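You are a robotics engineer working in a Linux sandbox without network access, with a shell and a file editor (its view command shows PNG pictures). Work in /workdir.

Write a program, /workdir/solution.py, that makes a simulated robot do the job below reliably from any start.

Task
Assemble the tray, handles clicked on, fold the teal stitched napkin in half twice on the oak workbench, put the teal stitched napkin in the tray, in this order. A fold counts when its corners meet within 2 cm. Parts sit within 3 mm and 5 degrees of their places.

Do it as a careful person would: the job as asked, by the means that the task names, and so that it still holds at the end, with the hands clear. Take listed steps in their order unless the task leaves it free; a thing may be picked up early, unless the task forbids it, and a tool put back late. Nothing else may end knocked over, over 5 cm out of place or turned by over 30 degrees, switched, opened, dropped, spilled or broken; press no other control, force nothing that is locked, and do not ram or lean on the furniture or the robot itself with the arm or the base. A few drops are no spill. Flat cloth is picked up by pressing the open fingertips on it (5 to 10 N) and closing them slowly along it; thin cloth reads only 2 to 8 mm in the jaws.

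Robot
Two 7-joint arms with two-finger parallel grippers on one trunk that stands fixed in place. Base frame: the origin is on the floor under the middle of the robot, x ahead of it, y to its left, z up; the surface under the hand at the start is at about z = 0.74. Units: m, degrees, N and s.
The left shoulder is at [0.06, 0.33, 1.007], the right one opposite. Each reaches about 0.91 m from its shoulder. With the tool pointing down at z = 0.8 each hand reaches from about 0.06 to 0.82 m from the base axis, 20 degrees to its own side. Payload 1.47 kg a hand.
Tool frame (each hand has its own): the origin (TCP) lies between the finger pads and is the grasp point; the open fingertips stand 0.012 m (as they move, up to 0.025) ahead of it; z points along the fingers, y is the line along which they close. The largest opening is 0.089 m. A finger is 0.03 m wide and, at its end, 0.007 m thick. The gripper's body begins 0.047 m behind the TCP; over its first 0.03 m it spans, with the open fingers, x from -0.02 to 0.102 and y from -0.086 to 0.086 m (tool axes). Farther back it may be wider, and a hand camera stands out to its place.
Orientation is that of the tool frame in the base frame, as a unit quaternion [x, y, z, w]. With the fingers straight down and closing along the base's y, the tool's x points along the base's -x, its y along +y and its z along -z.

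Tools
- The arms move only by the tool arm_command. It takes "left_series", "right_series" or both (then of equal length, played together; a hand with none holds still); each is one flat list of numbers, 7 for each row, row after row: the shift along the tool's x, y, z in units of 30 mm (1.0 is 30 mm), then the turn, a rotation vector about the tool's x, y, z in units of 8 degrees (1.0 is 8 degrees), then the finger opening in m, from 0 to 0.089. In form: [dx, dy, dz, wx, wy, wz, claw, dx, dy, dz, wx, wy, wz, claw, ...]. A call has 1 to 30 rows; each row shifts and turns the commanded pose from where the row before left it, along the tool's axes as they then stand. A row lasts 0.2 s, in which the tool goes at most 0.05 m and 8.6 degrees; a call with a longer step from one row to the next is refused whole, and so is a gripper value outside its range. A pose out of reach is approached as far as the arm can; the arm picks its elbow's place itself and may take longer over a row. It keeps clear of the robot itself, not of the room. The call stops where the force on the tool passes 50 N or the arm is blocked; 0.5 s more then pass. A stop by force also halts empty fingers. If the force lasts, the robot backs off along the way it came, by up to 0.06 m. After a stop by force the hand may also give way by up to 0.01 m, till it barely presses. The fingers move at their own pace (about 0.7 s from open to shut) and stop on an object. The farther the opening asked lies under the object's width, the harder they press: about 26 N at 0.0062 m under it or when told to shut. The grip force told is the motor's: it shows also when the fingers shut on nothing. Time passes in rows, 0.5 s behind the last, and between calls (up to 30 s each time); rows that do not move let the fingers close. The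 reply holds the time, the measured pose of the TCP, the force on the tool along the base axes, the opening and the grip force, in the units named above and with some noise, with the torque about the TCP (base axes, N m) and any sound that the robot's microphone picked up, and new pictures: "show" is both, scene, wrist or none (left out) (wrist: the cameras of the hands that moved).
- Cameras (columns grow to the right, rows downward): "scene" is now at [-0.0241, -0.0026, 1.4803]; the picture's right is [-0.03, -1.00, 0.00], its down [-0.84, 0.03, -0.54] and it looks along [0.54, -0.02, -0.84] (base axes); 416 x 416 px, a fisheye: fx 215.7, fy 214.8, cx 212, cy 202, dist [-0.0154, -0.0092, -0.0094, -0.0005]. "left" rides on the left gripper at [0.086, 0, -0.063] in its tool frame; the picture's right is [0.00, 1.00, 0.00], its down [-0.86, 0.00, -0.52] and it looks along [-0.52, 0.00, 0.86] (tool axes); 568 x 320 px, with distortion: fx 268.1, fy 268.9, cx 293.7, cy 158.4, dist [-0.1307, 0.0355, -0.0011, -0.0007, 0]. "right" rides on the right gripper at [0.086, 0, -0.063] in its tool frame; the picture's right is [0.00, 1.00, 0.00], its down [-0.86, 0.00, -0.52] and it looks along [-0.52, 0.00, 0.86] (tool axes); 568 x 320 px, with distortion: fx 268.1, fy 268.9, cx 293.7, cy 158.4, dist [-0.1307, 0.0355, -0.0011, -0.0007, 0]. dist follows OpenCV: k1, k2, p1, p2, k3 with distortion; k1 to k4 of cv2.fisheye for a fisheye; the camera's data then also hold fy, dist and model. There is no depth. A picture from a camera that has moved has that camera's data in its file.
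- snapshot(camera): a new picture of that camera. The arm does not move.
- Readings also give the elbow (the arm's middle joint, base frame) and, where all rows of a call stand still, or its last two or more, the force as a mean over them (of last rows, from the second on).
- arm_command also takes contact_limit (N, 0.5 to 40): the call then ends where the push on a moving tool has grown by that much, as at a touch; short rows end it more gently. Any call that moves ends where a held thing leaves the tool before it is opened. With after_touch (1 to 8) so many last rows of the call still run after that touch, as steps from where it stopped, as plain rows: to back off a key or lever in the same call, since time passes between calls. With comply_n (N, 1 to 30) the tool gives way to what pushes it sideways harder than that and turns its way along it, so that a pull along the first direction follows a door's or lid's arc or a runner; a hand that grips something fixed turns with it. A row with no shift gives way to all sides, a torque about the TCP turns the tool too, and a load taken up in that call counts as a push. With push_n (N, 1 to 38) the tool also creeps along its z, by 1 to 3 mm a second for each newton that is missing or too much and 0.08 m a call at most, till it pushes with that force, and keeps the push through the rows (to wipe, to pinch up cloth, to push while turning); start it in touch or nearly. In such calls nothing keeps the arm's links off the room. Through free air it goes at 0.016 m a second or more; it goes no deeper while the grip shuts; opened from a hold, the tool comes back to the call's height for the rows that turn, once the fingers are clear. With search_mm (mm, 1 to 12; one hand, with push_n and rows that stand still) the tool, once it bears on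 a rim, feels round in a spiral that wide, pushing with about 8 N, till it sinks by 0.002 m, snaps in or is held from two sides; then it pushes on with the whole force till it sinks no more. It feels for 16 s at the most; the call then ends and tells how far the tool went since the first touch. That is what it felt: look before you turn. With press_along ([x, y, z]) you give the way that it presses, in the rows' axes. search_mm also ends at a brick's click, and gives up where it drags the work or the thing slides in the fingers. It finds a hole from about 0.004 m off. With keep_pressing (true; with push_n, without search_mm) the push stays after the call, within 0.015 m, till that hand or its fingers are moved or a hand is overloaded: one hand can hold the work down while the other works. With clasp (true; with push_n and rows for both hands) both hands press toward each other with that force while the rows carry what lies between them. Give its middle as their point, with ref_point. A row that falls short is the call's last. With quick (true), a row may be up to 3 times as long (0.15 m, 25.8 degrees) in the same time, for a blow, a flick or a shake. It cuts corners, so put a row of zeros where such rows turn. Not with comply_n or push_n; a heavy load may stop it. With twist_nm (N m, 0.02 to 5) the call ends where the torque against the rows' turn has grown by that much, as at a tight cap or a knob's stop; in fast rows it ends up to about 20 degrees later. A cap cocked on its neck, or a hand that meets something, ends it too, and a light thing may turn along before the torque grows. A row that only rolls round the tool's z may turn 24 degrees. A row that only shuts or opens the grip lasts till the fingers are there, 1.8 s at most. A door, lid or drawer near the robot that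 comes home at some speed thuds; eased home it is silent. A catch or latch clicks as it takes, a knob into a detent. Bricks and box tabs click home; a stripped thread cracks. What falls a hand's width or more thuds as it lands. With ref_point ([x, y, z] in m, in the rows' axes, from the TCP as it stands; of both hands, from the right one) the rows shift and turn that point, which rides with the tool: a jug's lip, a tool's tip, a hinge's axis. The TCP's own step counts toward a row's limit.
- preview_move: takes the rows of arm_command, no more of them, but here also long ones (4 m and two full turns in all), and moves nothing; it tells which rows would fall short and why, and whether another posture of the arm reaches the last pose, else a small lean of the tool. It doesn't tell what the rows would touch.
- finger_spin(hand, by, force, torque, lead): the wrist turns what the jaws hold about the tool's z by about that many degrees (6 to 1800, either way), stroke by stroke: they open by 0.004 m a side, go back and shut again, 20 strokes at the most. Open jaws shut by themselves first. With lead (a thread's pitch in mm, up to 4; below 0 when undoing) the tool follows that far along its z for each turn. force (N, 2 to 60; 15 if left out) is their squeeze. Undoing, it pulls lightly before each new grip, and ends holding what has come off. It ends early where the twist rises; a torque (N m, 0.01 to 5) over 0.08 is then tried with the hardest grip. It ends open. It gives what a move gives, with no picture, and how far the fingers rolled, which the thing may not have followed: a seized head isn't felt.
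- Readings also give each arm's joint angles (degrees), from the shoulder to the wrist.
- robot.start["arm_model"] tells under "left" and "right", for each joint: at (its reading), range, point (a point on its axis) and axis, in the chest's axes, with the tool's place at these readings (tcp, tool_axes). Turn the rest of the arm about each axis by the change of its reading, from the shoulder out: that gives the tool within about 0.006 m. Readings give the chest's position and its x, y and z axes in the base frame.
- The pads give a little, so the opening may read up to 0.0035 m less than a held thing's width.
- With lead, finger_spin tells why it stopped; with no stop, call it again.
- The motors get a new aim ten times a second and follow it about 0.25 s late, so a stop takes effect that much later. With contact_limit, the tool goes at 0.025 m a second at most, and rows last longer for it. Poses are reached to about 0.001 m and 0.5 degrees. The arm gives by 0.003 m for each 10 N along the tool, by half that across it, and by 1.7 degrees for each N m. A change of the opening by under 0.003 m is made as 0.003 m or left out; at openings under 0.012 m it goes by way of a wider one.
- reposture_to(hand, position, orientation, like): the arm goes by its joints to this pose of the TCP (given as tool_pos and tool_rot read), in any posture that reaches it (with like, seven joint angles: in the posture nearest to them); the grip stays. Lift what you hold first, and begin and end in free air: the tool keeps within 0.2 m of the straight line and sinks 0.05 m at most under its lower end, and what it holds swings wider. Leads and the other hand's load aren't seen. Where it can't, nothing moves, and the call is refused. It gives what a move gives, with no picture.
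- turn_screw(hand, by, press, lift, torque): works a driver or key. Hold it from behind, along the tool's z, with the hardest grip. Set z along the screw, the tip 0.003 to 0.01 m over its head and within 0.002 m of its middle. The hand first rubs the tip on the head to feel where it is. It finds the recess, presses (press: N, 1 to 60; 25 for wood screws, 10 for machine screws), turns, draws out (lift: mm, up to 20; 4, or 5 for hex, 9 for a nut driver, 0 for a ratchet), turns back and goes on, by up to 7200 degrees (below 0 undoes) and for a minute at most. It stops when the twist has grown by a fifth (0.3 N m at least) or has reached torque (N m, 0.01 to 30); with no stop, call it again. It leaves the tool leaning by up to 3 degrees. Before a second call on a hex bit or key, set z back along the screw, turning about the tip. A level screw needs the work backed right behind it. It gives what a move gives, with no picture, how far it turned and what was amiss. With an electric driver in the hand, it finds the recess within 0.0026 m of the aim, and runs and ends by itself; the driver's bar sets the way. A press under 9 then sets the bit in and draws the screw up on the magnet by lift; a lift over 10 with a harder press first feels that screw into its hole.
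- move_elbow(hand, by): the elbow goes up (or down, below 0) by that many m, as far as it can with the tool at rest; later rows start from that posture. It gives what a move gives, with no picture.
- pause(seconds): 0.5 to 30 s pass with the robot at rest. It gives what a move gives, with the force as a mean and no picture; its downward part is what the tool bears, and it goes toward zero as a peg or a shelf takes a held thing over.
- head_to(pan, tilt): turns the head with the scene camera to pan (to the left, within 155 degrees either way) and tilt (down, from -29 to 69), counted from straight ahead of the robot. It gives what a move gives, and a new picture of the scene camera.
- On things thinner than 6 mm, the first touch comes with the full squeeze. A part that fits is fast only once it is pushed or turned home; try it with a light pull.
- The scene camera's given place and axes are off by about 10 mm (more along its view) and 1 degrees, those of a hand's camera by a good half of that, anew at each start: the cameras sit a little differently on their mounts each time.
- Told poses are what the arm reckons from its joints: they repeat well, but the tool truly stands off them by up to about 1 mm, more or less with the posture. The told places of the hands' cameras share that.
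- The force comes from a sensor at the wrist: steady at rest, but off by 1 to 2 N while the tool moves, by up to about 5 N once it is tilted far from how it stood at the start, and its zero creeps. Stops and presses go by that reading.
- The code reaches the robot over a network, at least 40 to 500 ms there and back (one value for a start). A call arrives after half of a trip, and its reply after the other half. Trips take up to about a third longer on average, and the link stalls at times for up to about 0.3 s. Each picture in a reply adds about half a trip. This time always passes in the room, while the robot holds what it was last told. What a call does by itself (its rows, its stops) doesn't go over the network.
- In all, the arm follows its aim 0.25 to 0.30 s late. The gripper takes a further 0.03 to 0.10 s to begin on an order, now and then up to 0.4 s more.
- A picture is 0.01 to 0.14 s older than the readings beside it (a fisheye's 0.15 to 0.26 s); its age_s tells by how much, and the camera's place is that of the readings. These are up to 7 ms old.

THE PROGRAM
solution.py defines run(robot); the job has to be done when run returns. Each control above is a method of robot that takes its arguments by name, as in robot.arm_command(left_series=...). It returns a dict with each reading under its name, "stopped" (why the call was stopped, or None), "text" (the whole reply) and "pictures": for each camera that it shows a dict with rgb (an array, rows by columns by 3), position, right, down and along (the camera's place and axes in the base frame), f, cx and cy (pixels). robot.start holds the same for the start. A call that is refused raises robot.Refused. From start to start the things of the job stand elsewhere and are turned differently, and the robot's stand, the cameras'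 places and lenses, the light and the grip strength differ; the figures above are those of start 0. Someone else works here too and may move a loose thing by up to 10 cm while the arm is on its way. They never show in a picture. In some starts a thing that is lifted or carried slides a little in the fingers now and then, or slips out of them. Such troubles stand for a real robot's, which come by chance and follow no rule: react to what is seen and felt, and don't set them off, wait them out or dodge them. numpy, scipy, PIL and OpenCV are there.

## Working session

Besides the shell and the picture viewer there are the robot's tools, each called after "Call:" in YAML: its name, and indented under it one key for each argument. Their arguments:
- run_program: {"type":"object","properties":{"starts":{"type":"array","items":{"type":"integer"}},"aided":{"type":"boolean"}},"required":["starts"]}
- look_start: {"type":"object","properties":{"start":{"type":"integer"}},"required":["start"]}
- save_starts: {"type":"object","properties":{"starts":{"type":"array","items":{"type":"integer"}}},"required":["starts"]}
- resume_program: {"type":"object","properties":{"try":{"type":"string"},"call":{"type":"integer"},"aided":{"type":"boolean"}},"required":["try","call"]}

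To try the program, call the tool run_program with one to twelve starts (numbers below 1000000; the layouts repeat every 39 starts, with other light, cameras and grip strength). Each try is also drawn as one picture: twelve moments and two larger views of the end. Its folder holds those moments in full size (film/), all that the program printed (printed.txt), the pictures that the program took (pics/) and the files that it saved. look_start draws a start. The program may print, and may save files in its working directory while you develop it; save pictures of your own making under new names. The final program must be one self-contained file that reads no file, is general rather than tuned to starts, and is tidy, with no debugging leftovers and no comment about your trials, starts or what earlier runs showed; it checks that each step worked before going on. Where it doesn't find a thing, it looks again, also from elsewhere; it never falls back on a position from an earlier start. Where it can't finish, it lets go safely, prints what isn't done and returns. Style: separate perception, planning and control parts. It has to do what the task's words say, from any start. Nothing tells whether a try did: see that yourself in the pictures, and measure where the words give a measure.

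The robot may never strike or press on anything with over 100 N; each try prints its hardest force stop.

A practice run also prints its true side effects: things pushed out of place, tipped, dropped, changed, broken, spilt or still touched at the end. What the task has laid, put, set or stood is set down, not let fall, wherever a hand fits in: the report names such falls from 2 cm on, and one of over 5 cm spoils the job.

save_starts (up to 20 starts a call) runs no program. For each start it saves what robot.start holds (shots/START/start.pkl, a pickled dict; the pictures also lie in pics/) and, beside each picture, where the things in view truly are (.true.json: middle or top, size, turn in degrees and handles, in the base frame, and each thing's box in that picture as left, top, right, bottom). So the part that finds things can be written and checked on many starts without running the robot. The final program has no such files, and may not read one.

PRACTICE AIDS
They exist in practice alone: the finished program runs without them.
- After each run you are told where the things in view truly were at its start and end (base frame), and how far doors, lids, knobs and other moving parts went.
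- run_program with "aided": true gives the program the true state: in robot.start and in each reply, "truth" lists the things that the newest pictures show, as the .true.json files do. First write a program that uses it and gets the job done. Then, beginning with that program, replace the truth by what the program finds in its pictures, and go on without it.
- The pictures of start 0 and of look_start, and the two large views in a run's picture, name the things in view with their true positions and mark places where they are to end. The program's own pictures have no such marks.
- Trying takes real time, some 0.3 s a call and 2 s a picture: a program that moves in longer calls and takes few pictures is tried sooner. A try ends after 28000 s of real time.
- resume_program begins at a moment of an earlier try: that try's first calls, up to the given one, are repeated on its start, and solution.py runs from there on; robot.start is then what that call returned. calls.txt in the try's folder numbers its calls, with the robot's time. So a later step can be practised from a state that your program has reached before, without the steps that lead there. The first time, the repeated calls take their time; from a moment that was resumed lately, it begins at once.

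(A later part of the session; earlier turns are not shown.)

```bash
cd /workdir && wc -l src/*.py dev/*.py | tail -80 && cat src/35_cloth.py src/45_cloth_plan.py
```

```text
   160 src/00_head.py
   108 src/10_kit.py
   216 src/20_camera.py
   340 src/30_find.py
    57 src/35_cloth.py
   258 src/40_plan.py
    52 src/45_cloth_plan.py
   217 src/50_control.py
   425 src/60_tray.py
   201 src/70_napkin.py
    13 src/90_run.py
    82 dev/devtools.py
    74 dev/dv.py
    21 dev/kin0.py
    49 dev/lib0.py
    66 dev/meas.py
    12 dev/mont.py
    10 dev/pk.py
  2047 dev/sol.py
    23 dev/summ.py
    20 dev/summ2.py
    14 dev/t_calib.py
    19 dev/t_col.py
    10 dev/t_col2.py
    16 dev/t_h.py
     7 dev/t_hang.py
     6 dev/t_kit.py
     7 dev/t_m.py
     9 dev/t_n0.py
    16 dev/t_n1.py
    17 dev/t_plan.py
    17 dev/t_side.py
    20 dev/t_slide.py
    26 dev/x_calib.py
    28 dev/x_h1.py
    33 dev/x_h2.py
    17 dev/x_n1.py
    31 dev/x_n10.py
    24 dev/x_n11.py
    22 dev/x_n12.py
    34 dev/x_n2.py
    25 dev/x_n3.py
    40 dev/x_n4.py
    39 dev/x_n5.py
    49 dev/x_n6.py
    64 dev/x_n7.py
    14 dev/x_n8.py
    14 dev/x_n9.py
    23 dev/x_p.py
    15 dev/x_p1.py
    16 dev/x_p2.py
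    19 dev/x_p3.py
    29 dev/x_p4.py
     7 dev/x_push.py
    39 dev/x_q1.py
    54 dev/x_r.py
    53 dev/x_side1.py
   166 dev/xl.py
    43 dev/xm.py
    68 dev/xn.py
  5601 total


# ======================================================================================
# Perception: the napkin
# ======================================================================================
CLOTH_LEVEL = BENCH_LEVEL + 1.5 * MM


class Outline:
    """The napkin's rim as one view shows it, with the least rectangle round it (its x roughly ahead)."""

    def __init__(self, rim, is_edge):
        self.edge, self.is_whole = rim[is_edge], bool(is_edge.all())
        flat = rim[:, :2].astype(np.float32)
        centre, size, angle = cv2.minAreaRect(flat)
        quarters = round(angle / 90)
        self.frame = Pose([*centre, rim[0, 2]], turn(Z, angle - 90 * quarters))
        self.size = np.roll(size, quarters)
        self.area = cv2.contourArea(flat)

    def span(self, frame, axis, at, band=8 * MM):
        """Where the two edges cross a line along the frame's axis 0 or 1, which runs `at` beside its origin."""
        points = frame.inv()(self.edge)
        along = points[np.abs(points[:, 1 - axis] - at) < band, axis]
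        sides = along[along < -0.02], along[along > 0.02]
        if min(len(side) for side in sides) < 4:
            raise Mishap("an edge of the napkin is not where it was")
        return np.array([np.median(side) for side in sides])

    def covers(self, size, slack):
        """Whether it is a rectangle of about this size."""
        return bool(np.all(np.abs(self.size - size) < slack) and self.area > 0.8 * self.size.prod())


def find_outline(view, kit, level=CLOTH_LEVEL):
    """The outline of the broadest white patch in the view, or None."""
    red, blue, light = view.colours()
    board = view.silhouette(Box(kit.pose, *Kit.BOARD)) > view.silhouette(Box(kit.pose, *Kit.BASE))
    covered = grown(board, 2) | grown(sum(view.silhouette(box) for box in view.fingers), 4)
    white = ((blue - red > 0.27) & (light > -0.3) & ~covered).astype(np.uint8)
    depth = cv2.distanceTransform(white, cv2.DIST_L2, 3)
    if depth.max() < 12:
        return None
    labels = cv2.connectedComponents(white)[1]
    patch = (labels == labels.flat[np.argmax(depth)]).astype(np.uint8)
    rim = cv2.findContours(patch, cv2.RETR_EXTERNAL, cv2.CHAIN_APPROX_NONE)[0][0][:, 0]
    return Outline(view.on_level(rim, level), view.inside(rim) & ~grown(covered, 1)[rim[:, 1], rim[:, 0]])


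def bench_front(view, y):
    """How near to the robot the bench comes, at about this y."""
    red, blue, light = view.colours()
    bare, points = view.from_above((np.hypot(red, blue) < 0.15) & (light > -0.5), np.array([0.35, y, BENCH_LEVEL]), 0.25, 4 * MM)
    rows = np.flatnonzero((bare[:, 40:-40] > 0.5).mean(1) > 0.5)
    if len(rows) < 5:
        raise Mishap("the bench's edge is not in sight")
    return points[rows[0], 0, 0]


# ======================================================================================
# Planning: the napkin
#
# A fold is made by pinching the cloth on the fold line and lifting it, so that its halves
# hang side by side, and then trailing it down on to the bench.
# ======================================================================================
class Layout:
    """Where the napkin is to lie at each stage: open and halved beside the board, quartered in front of it."""

    def __init__(self, kit, front):
        y = self.lane(kit)
        self.open = Pose([front + 0.2, y, CLOTH_LEVEL])
        self.first_crease = Pose([front + 0.185, y, CLOTH_LEVEL])
        self.second_crease = Pose([front + 0.125, 0.07, CLOTH_LEVEL + MM], turn(Z, 90))

    @staticmethod
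    def lane(kit):
        return Box(kit.pose, *Kit.BOARD).high[1] + 0.138


def tool_on(point, facing, opening):
    """The upright tool with its fingertips at the point."""
    return Pose(point + Z * fingertip_depth(opening), tool_axes(facing))


def plan_drape(fold_line, crease, drop, lean=10.0, trail=0.03):
    """Frames that the fold line goes through: up and over, down to the crease's place, and away when let go.

    The cloth hangs `drop` below the fingers, and it is laid along the crease frame's x.
    """
    def at(x, height, leaning=0.0):
        return crease @ Pose([x, 0.0, height], turn(Y, leaning))

    back, high = -drop - trail - 0.02, drop + 0.02
    start, swing = at(back, high), wrap(crease.yaw - fold_line.yaw)
    over = [Pose(at_level(fold_line.p + t * (start.p - fold_line.p), start.p[2]), turn(Z, fold_line.yaw + t * swing))
            for t in np.linspace(0.0, 1.0, 5)]
    down = [at(back + 0.005, drop + 0.004), at(back + 0.035, drop - 0.012), at(back + 0.035 + 0.6 * drop, 0.45 * drop, lean / 2),
            at(0.01 - trail, 0.025, lean), at(-0.008, 0.016, lean), at(0.0, 0.008, lean)]
    return over, down, [at(0.04, 0.008, lean), at(0.045, 0.06)]


def plan_carry(reach, square, floor, opening):
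    """The tool's poses for taking the folded napkin up and for setting it down in the middle of the tray's floor.

    The pinch runs along the diagonal, nearer to the loose corners, so that it holds all layers together.
    """
    take = tool_on(square.frame([-0.018, -0.018, 2.5 * MM]), square.frame.yaw + 45, opening)
    gives = [floor @ Pose(R=turn(Z, 90 * k)) @ square.frame.inv() @ take for k in range(4)]
    return take, min(gives, key=lambda give: abs(reach.roll(give)))
```

```bash
cd /workdir && cat src/70_napkin.py src/90_run.py
```

```text
# ======================================================================================
# The job: the napkin
# ======================================================================================
class NapkinFolder:
    """Draws the napkin near, folds it with both hands, again with the left one, and lays it in the tray."""

    ATTEMPTS = 16
    FINE, DOUBLE, BROAD = 0.025, 0.04, 0.075  # finger openings for pinching one, two and four layers
    BIAS = {"left": -0.5 * MM, "right": -2 * MM}
    INSET = 0.033

    def __init__(self, place, scout):
        self.place, self.scout, self.link = place, scout, place.link
        self.left, self.right = place.left, place.right
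        self.layout = self.side = self.last_seen = None

    @property
    def kit(self):
        return self.place.kit

    # ---- the steps --------------------------------------------------------------------
    def fold(self):
        self.retry(self.next_fold)

    def put_in_tray(self):
        self.retry(self.carry)

    def retry(self, step):
        """Repeat a step until it tells that all is done, letting go after each mishap."""
        reason = "the napkin would not lie as it should"
        for attempt in range(self.ATTEMPTS):
            try:
                if step(attempt):
                    return
            except Mishap as mishap:
                print(f"Mishap: {mishap}.")
                reason = mishap
                self.let_go()
        raise Failed(reason)

    def next_fold(self, attempt):
        """Look at the napkin and do what is due; tells whether it is folded twice."""
        self.place.park(self.right)
        if not self.layout:
            y = Layout.lane(self.kit)
            view = self.place.look_at(self.left, np.array([0.32, y, BENCH_LEVEL]), 0.32, 0)
            self.layout = Layout(self.kit, bench_front(view, y))
        outline = self.find()
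        self.side = self.side or np.sqrt(outline.area)
        if outline.covers([self.side, self.side], 0.02):
            off = self.layout.open.inv() @ outline.frame
            if length(off.p) > 0.012 or abs(off.yaw) > 5:
                self.draw(outline, self.layout.open)
            else:
                self.fold_first(outline)
        elif outline.covers([self.side / 2, self.side], 0.025):
            self.fold_second(outline, attempt)
        elif outline.covers([self.side / 2, self.side / 2], 0.035):
            return True
        else:
            raise Failed("the napkin lies crumpled")
        return False

    # ---- looking ----------------------------------------------------------------------
    def find(self):
        """The napkin's whole outline, seen from straight above."""
        y = Layout.lane(self.kit)
        places = [[self.kit.pose.p[0], y + 0.05], [0.45, y], [0.42, 0.0], [0.72, y + 0.1], [0.45, y + 0.2], [0.4, -0.15]]
        for target in ([] if self.last_seen is None else [self.last_seen]) + places:
            distance = 0.3 if target is self.last_seen else 0.4
            for _ in range(3):
                outline = find_outline(self.place.look_at(self.left, at_level(target, CLOTH_LEVEL), distance, 0), self.kit)
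                if outline is None:
                    break
                is_centred = length(outline.frame.p[:2] - target[:2]) < 0.04
                target = outline.frame.p
                if outline.is_whole and is_centred:
                    self.last_seen = target
                    return outline
                distance = 0.3 if outline.is_whole else 0.4
        raise Mishap("the napkin is not in sight")

    def outline_under(self, arm):
        outline = find_outline(arm.look(), self.kit)
        if outline is None:
            raise Mishap("the napkin is not where it was")
        return outline

    # ---- working the cloth --------------------------------------------------------------
    def draw(self, outline, goal):
        """Press the open fingers on the napkin's near edge and slide it to the goal."""
        arm, hold = self.left, tool_on(X * (0.022 - outline.size[0] / 2), 0, WIDE_OPEN)
        self.hover(arm, outline.frame @ hold, WIDE_OPEN)
        arm.move((outline.frame @ hold).raised(3 * MM))
        arm.press_down(4)
        end = goal @ hold
        arm.move(Pose(at_level(end.p, arm.pose.p[2]), end.R), step=0.012, push_n=4)
        self.rise([arm], 0.05)
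        self.last_seen = goal.p

    def fold_first(self, outline):
        frame, reach = outline.frame, outline.size[1] / 2 - 0.018
        tools = {}
        for arm, y in ((self.left, reach), (self.right, -reach)):
            self.hover(arm, tool_on(frame([0.0, y, 0.0]), frame.yaw + 90, self.FINE), self.FINE)
            middle = self.outline_under(arm).span(frame, 0, y).mean()
            if abs(middle) > 6 * MM:
                raise Mishap("the napkin is not where it was")
            tools[arm] = tool_on(frame([middle + self.BIAS[arm.hand], y, 0.0]), frame.yaw + 90, self.FINE)
        self.pinch(tools, 8)
        if min(arm.width for arm in tools) < 0.8 * MM:
            raise Mishap("a hand got no hold of the napkin")
        self.drape(tools, frame, self.layout.first_crease, self.FINE)

    def fold_second(self, outline, attempt):
        arm, frame, opening = self.left, outline.frame, self.DOUBLE
        near = [outline.span(frame, 0, y)[0] for y in (-0.1, 0.1)]
        strip = frame @ Pose([np.mean(near) + self.INSET, 0.0, MM], turn(Z, heading([near[1] - near[0], 0.2])))
        self.hover(arm, tool_on(strip.p, strip.yaw - 90, opening), opening)
        middle = self.outline_under(arm).span(strip, 0, 0.0).mean()
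        if abs(middle) > 8 * MM:
            raise Mishap("the napkin is not where it was")
        strip = strip @ Pose(X * middle)
        tools = {arm: tool_on(strip.p, strip.yaw - 90, opening)}
        self.pinch(tools, 8)
        if arm.width > 5 * MM:
            self.work_fingers(tools, [0.014] * 3 + [0.0] * 4, 3)
        if not 2 * MM < arm.width < 5 * MM:
            self.unpinch(tools, opening)
        else:
            self.drape(tools, strip, self.layout.second_crease, opening)

    def carry(self, attempt):
        arm = self.right
        square = self.find()
        self.place.park(self.left)
        self.scout.locate_tray()
        take, give = plan_carry(arm.reach, square, self.kit.pose.raised(Kit.FLOOR + 1.5 * MM), self.BROAD)
        self.hover(arm, take, self.BROAD)
        self.pinch({arm: take}, 6, 4 * MM)
        give = give.raised(arm.pose.p[2] - take.p[2])
        arm.move(arm.pose.raised(0.16), give.raised(0.146), step=0.02, rest=3)
        arm.move(give.raised(0.02), give.raised(5 * MM), step=0.012)
        self.work_fingers([arm], [0.0] * 4, 6)
        self.unpinch([arm], self.BROAD)
        self.rise([arm], 0.06)
        self.place.park(arm)
        return True

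    def hover(self, arm, tool, opening):
        arm.opening = opening
        self.place.travel(arm, tool.raised(0.04), rest=2)

    def rise(self, arms, height):
        self.link.move({arm: [arm.pose.raised(height)] for arm in arms})

    def work_fingers(self, arms, openings, push):
        """Take the fingers through these openings while their tips press on the cloth."""
        self.link.play({arm: [[0.0] * 6 + [float(opening)] for opening in openings] for arm in arms}, push_n=push)
        for arm in arms:
            arm.opening = float(openings[-1])

    def pinch(self, tools, push, pace=3 * MM):
        opening = next(iter(tools)).opening
        self.link.move({arm: [tool.raised(0.02), tool.raised(4 * MM)] for arm, tool in tools.items()})
        self.work_fingers(tools, [opening] * 5, push)
        self.work_fingers(tools, [*np.arange(opening - pace, 0.011, -pace), 0.0, 0.0, 0.0], push)

    def unpinch(self, arms, opening):
        """Undo a pinch: the opening fingertips smooth the cloth out again."""
        self.work_fingers(arms, np.arange(0.012, opening + 5 * MM, 4 * MM), 6)
        self.rise(arms, 0.03)

    def drape(self, arms, fold_line, crease, opening):
        """Lift the pinched fold line, trail the cloth down with its crease at the given place, and let go."""
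        holds = {arm: fold_line.inv() @ arm.pose for arm in arms}
        if len(holds) == 2:
            holds = {arm: hold.shifted(Y * np.sign(hold.p[1]) * 1.5 * MM) for arm, hold in holds.items()}

        def follow(frames, **options):
            self.link.move({arm: [frame @ hold for frame in frames] for arm, hold in holds.items()}, **options)

        over, down, away = plan_drape(fold_line, crease, self.side / 2 + 4 * MM - 0.4 * opening)
        self.last_seen = crease(-X * self.side / 4)
        follow(over, step=0.02, rest=3)
        follow(down, step=0.015, rest=1)
        for arm in arms:
            arm.opening = 0.025
        self.link.play({arm: arm.still(3) for arm in arms})
        follow(away, step=0.01)

    def let_go(self):
        """Smooth out what the fingers hold on the bench, and lift the hands off it."""
        low = [arm for arm in (self.left, self.right) if arm.pose.p[2] < BENCH_LEVEL + 0.05]
        pinching = [arm for arm in low if arm.opening == 0.0]
        if pinching:
            self.unpinch(pinching, self.FINE)
        if low:
            self.rise(low, 0.04)


def run(robot):
    place = Workplace(robot)
    tray = TrayBuilder(place, Scout(place))
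    steps = [("looking over the bench", tray.survey), ("fitting the tray's sides", tray.fit_sides),
             ("clicking the handles on", tray.fit_handles)]
    for done, (_, step) in enumerate(steps):
        try:
            step()
        except (Failed, Mishap) as reason:
            print(f"Stopped: {reason}. Not done: {', '.join(name for name, _ in steps[done:])}.")
            return
```

```bash
cd /workdir && cat src/00_head.py src/50_control.py
```

```text
"""Assemble the napkin tray, click its handles on, fold the napkin twice and lay it in the tray.

Lengths are in metres and angles in degrees; the outlines of parts are listed in millimetres.
"""
import functools
import itertools

import cv2
import numpy as np
from scipy.ndimage import map_coordinates
from scipy.optimize import least_squares
from scipy.spatial.transform import Rotation

MM = 0.001
X, Y, Z = np.eye(3)
RANDOM = np.random.default_rng(0)


class Failed(Exception):
    """The job cannot go on."""


class Mishap(Exception):
    """One attempt at a step went wrong; the step may be tried again."""


# ======================================================================================
# Geometry
# ======================================================================================
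def length(v):
    return np.linalg.norm(v, axis=-1)


def unit(v):
    return np.asarray(v, float) / np.maximum(length(v), 1e-12)[..., None]


def rotation(vector):
    return cv2.Rodrigues(np.asarray(vector, float))[0]


def rotation_vector(matrix):
    return Rotation.from_matrix(matrix).as_rotvec()


def turn(axis, degrees):
    return rotation(unit(axis) * np.radians(degrees))


def wrap(degrees):
    return (degrees + 180.0) % 360.0 - 180.0


def heading(v):
    return np.degrees(np.arctan2(v[1], v[0]))


def direction(degrees):
    return np.array([np.cos(np.radians(degrees)), np.sin(np.radians(degrees)), 0.0])


def angle_between(a, b):
    return np.degrees(np.arccos(np.clip(unit(a) @ unit(b), -1.0, 1.0)))


def at_level(point, z):
    return np.array([point[0], point[1], z])


class Pose:
    """A rigid frame: position p and axes R (columns)."""

    def __init__(self, p=(0, 0, 0), R=np.eye(3)):
        self.p, self.R = np.array(p, float), np.array(R, float)

    def __matmul__(self, other):
        return Pose(self.p + self.R @ other.p, self.R @ other.R)

    def __call__(self, points):
        return np.asarray(points, float) @ self.R.T + self.p

    def inv(self):
        return Pose(-self.R.T @ self.p, self.R.T)

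    def shifted(self, shift):
        return Pose(self.p + shift, self.R)

    def raised(self, height):
        return self.shifted(Z * height)

    def turned(self, axis, degrees, about=None):
        about = self.p if about is None else about
        R = turn(axis, degrees)
        return Pose(about + R @ (self.p - about), R @ self.R)

    def nudged(self, six):
        """This pose after a small shift and turn given in its own axes."""
        return self @ Pose(six[:3], rotation(six[3:6]))

    def reversed(self):
        """This pose turned half round about its own z."""
        return Pose(self.p, self.R * [-1, -1, 1])

    def upright(self):
        return Pose(self.p, turn(Z, self.yaw))

    @property
    def yaw(self):
        return heading(self.R[:, 0])

    @property
    def tilt(self):
        return angle_between(self.R[:, 2], Z)


def tool_axes(facing, pitch=0.0):
    """Fingers down, the camera's side towards `facing`; pitch swings the fingertips that way."""
    return turn(Z, facing) @ np.diag([1.0, -1.0, -1.0]) @ turn(Y, pitch)


class Box:
    """A solid block between two corners (mm) of a frame."""

    def __init__(self, frame, corner, opposite):
        corner, opposite = np.array(corner) * MM, np.array(opposite) * MM
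        self.pose, self.half = frame @ Pose((corner + opposite) / 2), np.abs(opposite - corner) / 2
        self.to_own, extent = self.pose.inv(), np.abs(self.pose.R) @ self.half
        self.low, self.high = self.pose.p - extent, self.pose.p + extent

    def distance(self, points):
        """How far the points are outside the block; below zero inside it."""
        excess = np.abs(self.to_own(points)) - self.half
        return length(np.maximum(excess, 0.0)) + np.minimum(excess.max(-1), 0.0)

    def hides(self, eye, points):
        start = self.to_own(eye)
        step = self.to_own(points) - start
        step[np.abs(step) < 1e-9] = 1e-9
        near, far = (-self.half - start) / step, (self.half - start) / step
        enter, leave = np.minimum(near, far).max(-1), np.maximum(near, far).min(-1)
        return (enter < leave) & (enter > 0) & ((1 - enter) * length(step) > 2 * MM)

    def skin(self, spacing):
        ticks = [np.linspace(-h, h, int(np.ceil(2 * h / spacing)) + 1) for h in self.half]
        grid = np.stack(np.meshgrid(*ticks), -1).reshape(-1, 3)
        return self.pose(grid[(np.abs(grid) > self.half - 1e-9).any(1)])


def hidden_by(boxes, eye, points):
    hidden = np.zeros(np.shape(points)[:-1], bool)
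    for box in boxes:
        hidden |= box.hides(eye, points)
    return hidden


def keeps_clear(points, boxes, margin):
    """Whether all the points are at least the margin away from all the boxes."""
    low, high = points.min(0) - margin, points.max(0) + margin
    return not any((box.low < high).all() and (box.high > low).all() and box.distance(points).min() < margin
                   for box in boxes)


# ======================================================================================
# Control
# ======================================================================================
SAG = 0.02  # how far a held part may slide down in the fingers unnoticed


class Link:
    """The robot's controls, and what it last told."""

    def __init__(self, robot):
        self.robot, self.readings, self.arms, self.heard = robot, dict(robot.start), [], ""

    def call(self, control, **arguments):
        try:
            reply = getattr(self.robot, control)(**arguments)
        except self.robot.Refused as refusal:
            raise Mishap(f"{control} was refused: {refusal}") from None
        self.readings.update(reply)
        self.heard = reply.get("heard", "")
        for arm in self.arms:
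            arm.follow_load(reply["stopped"] or "")
        return reply

    def play(self, rows_of, **options):
        """Run each hand's rows, all together. Tells whether they ended at a touch."""
        count = len(next(iter(rows_of.values())))
        for first in range(0, count, 30):
            series = {f"{arm.hand}_series": np.ravel(rows[first:first + 30]).tolist() for arm, rows in rows_of.items()}
            reply = self.call("arm_command", **series, **options)
            stopped = reply["stopped"] or ""
            if "as much as was asked" in stopped:
                return True
            if stopped:
                raise Mishap(stopped)
        return False

    def move(self, goals_of, step=0.045, rest=0, tries=1, **options):
        """Take each hand through its goals, in step with the other; tells whether that ended at a touch."""
        paths = {arm: [arm.pose] for arm in goals_of}
        for goals in zip(*goals_of.values()):
            count = max(len(arm.reach.between(paths[arm][-1], goal, step)) for arm, goal in zip(paths, goals))
            for arm, goal in zip(paths, goals):
                paths[arm] += arm.reach.between(paths[arm][-1], goal, step, count)
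        touched = self.play({arm: arm.rows(path) + arm.still(rest) for arm, path in paths.items()}, **options)
        if touched or "push_n" in options or all(arm.is_at(path[-1]) for arm, path in paths.items()):
            return touched
        if not tries:
            raise FellShort("the arm fell short of a pose")
        return self.move({arm: path[-1:] for arm, path in paths.items()}, step, rest, tries - 1, **options)


class FellShort(Mishap):
    pass


class Arm:
    """One arm with its gripper and its camera."""

    def __init__(self, link, hand):
        self.link, self.hand = link, hand
        self.reach, self.lens = Reach(link.readings, hand), Lens()
        self.opening = min(WIDE_OPEN, self.width)
        self.load = self.grasp = None
        link.arms.append(self)

    def read(self, name):
        return self.link.readings[f"{self.hand}_{name}"]

    @property
    def pose(self):
        return Pose(self.read("tool_pos"), Rotation.from_quat(self.read("tool_rot")).as_matrix())

    @property
    def force(self):
        return np.array(self.read("force"))

    @property
    def width(self):
        return self.read("grip_width")

    @property
    def is_wound_up(self):
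        return abs(self.read("joint angles")[2]) > 60

    def is_at(self, goal):
        return length(goal.p - self.pose.p) < 0.012 and length(rotation_vector(goal.R @ self.pose.R.T)) < 0.06

    def boxes(self):
        return finger_boxes(self.pose, self.width) + body_boxes(self.pose)

    def outline(self, sag=0.0):
        """Points on the gripper and on the part that it holds, were that to slide down by `sag`, in the tool frame."""
        points = gripper_outline(round(max(self.opening, self.width), 3))
        if not self.load:
            return points
        held = self.grasp.tool.inv()(self.load.outline)
        return np.r_[points, held, held - sag * self.pose.R[2]]

    def take_load(self, part, grasp):
        self.load, self.grasp, part.held = part, grasp, True

    def give_up_load(self):
        part, self.load = self.load, None
        part.held = any(arm.load is part for arm in self.link.arms)

    def follow_load(self, stopped):
        """Keep the held part's pose up to date, and notice when it is gone."""
        if self.load:
            part = self.load
            part.pose = self.pose @ self.grasp.tool.inv()
            if "left the tool" in stopped or self.width < self.grasp.width / 2:
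                self.give_up_load()
                if not part.held:
                    part.pose = part.pose.raised(BENCH_LEVEL + 0.015 - part.middle[2])
                raise Mishap(f"a {part.kind} slipped out of the fingers")

    def rows(self, path):
        changes = [a.inv() @ b for a, b in zip(path, path[1:])]
        return [[*(change.p / 0.03), *(np.degrees(rotation_vector(change.R)) / 8.0), self.opening] for change in changes]

    def still(self, count):
        return [[0.0] * 6 + [self.opening]] * count

    def move(self, *goals, **options):
        return self.link.move({self: goals}, **options)

    def line_up(self, goal):
        """Go to the goal and take out what is left of the error across the bench."""
        for _ in range(3):
            self.move(goal, step=0.012, rest=2)
            if np.abs(goal.p - self.pose.p)[:2].max() < 0.55 * MM:
                break

    def feel_towards(self, goal, force, step=3 * MM):
        """Go slowly towards the goal; tells whether the tool touched something on the way."""
        return self.move(goal, step=step, contact_limit=force)

    def press_down(self, force, *goals, rest=4, step=0.5 * MM):
        """Push straight down with the force, while sliding through the goals if there are any."""
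        self.move(*goals, step=step, rest=rest, push_n=force, press_along=(self.pose.R.T @ -Z).tolist())

    def grip(self, opening):
        self.opening = float(np.clip(opening, 0.0, WIDE_OPEN))
        self.link.play({self: self.still(1)})

    def reposture(self, goal):
        """Go to the pose with the elbow up and the wrist in the middle of its range."""
        like = np.clip(self.reach.angles(goal), *self.reach.limits.T)
        self.link.call("reposture_to", hand=self.hand, position=goal.p.tolist(),
                       orientation=Rotation.from_matrix(goal.R).as_quat().tolist(), like=like.tolist())

    def look(self):
        picture = self.link.call("snapshot", camera=self.hand)["pictures"][self.hand]
        return View(picture, self.lens, self.width)


class Workplace:
    """Both arms and the head at the bench, with what is known to stand on it."""

    def __init__(self, robot):
        self.link = Link(robot)
        self.left, self.right = Arm(self.link, "left"), Arm(self.link, "right")
        self.head_lens, self.kit = Lens(), None

    def other(self, arm):
        return self.right if arm is self.left else self.left

    def solids(self, without=None):
        return self.kit.solids(without) if self.kit else []

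    def parking(self, arm):
        return Pose([0.48, 0.52 * np.sign(arm.reach.shoulder[1]), BENCH_LEVEL + 0.24], tool_axes(0))

    def park(self, arm):
        self.travel(arm, self.parking(arm))

    def travel(self, arm, goal, rest=0):
        """Go to the goal clear of everything."""
        solids = self.solids(arm.load) + self.other(arm).boxes()
        if not arm.load and arm.is_wound_up:
            self.unwind(arm)
        try:
            arm.move(*plan_route(arm.reach, arm.pose, goal, arm.outline(SAG), solids), rest=rest)
        except FellShort:
            if arm.load:
                raise
            self.unwind(arm)
            arm.move(*plan_route(arm.reach, arm.pose, goal, arm.outline(), solids), rest=rest)

    def unwind(self, arm):
        """Rise into free air and bring the elbow back up."""
        high = Pose(at_level(arm.pose.p, max(arm.pose.p[2], BENCH_LEVEL + 0.2)), arm.pose.R)
        try:
            arm.move(high)
        except FellShort:
            pass
        outward = at_level(arm.pose.p - arm.reach.shoulder, 0.0)
        above = arm.reach.shoulder + unit(outward) * np.clip(length(outward), 0.4, 0.6)
        arm.reposture(Pose(at_level(above, high.p[2]), tool_axes(heading(outward))))

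    def look_at(self, arm, target, distance, facing=None, slant=0.0, aside=0.0):
        facing = heading(target - arm.reach.shoulder) if facing is None else facing
        arm.opening = arm.opening if arm.load else WIDE_OPEN
        pose = plan_view(arm.reach, arm.outline(SAG), self.solids(arm.load), target, distance, facing, slant, aside)
        self.travel(arm, pose, rest=2)
        return arm.look()

    def look_twice(self, arm, target, distance, facing=None, slant=0.0):
        """Two views of the target, from its left and its right."""
        return [self.look_at(arm, target, distance, facing, slant, way * 0.27 * distance) for way in (-1, 1)]

    def overview(self, pan=0.0, tilt=55.0):
        self.link.call("head_to", pan=pan, tilt=tilt)
        self.link.call("pause", seconds=0.5)
        return View(self.link.call("snapshot", camera="scene")["pictures"]["scene"], self.head_lens)
```

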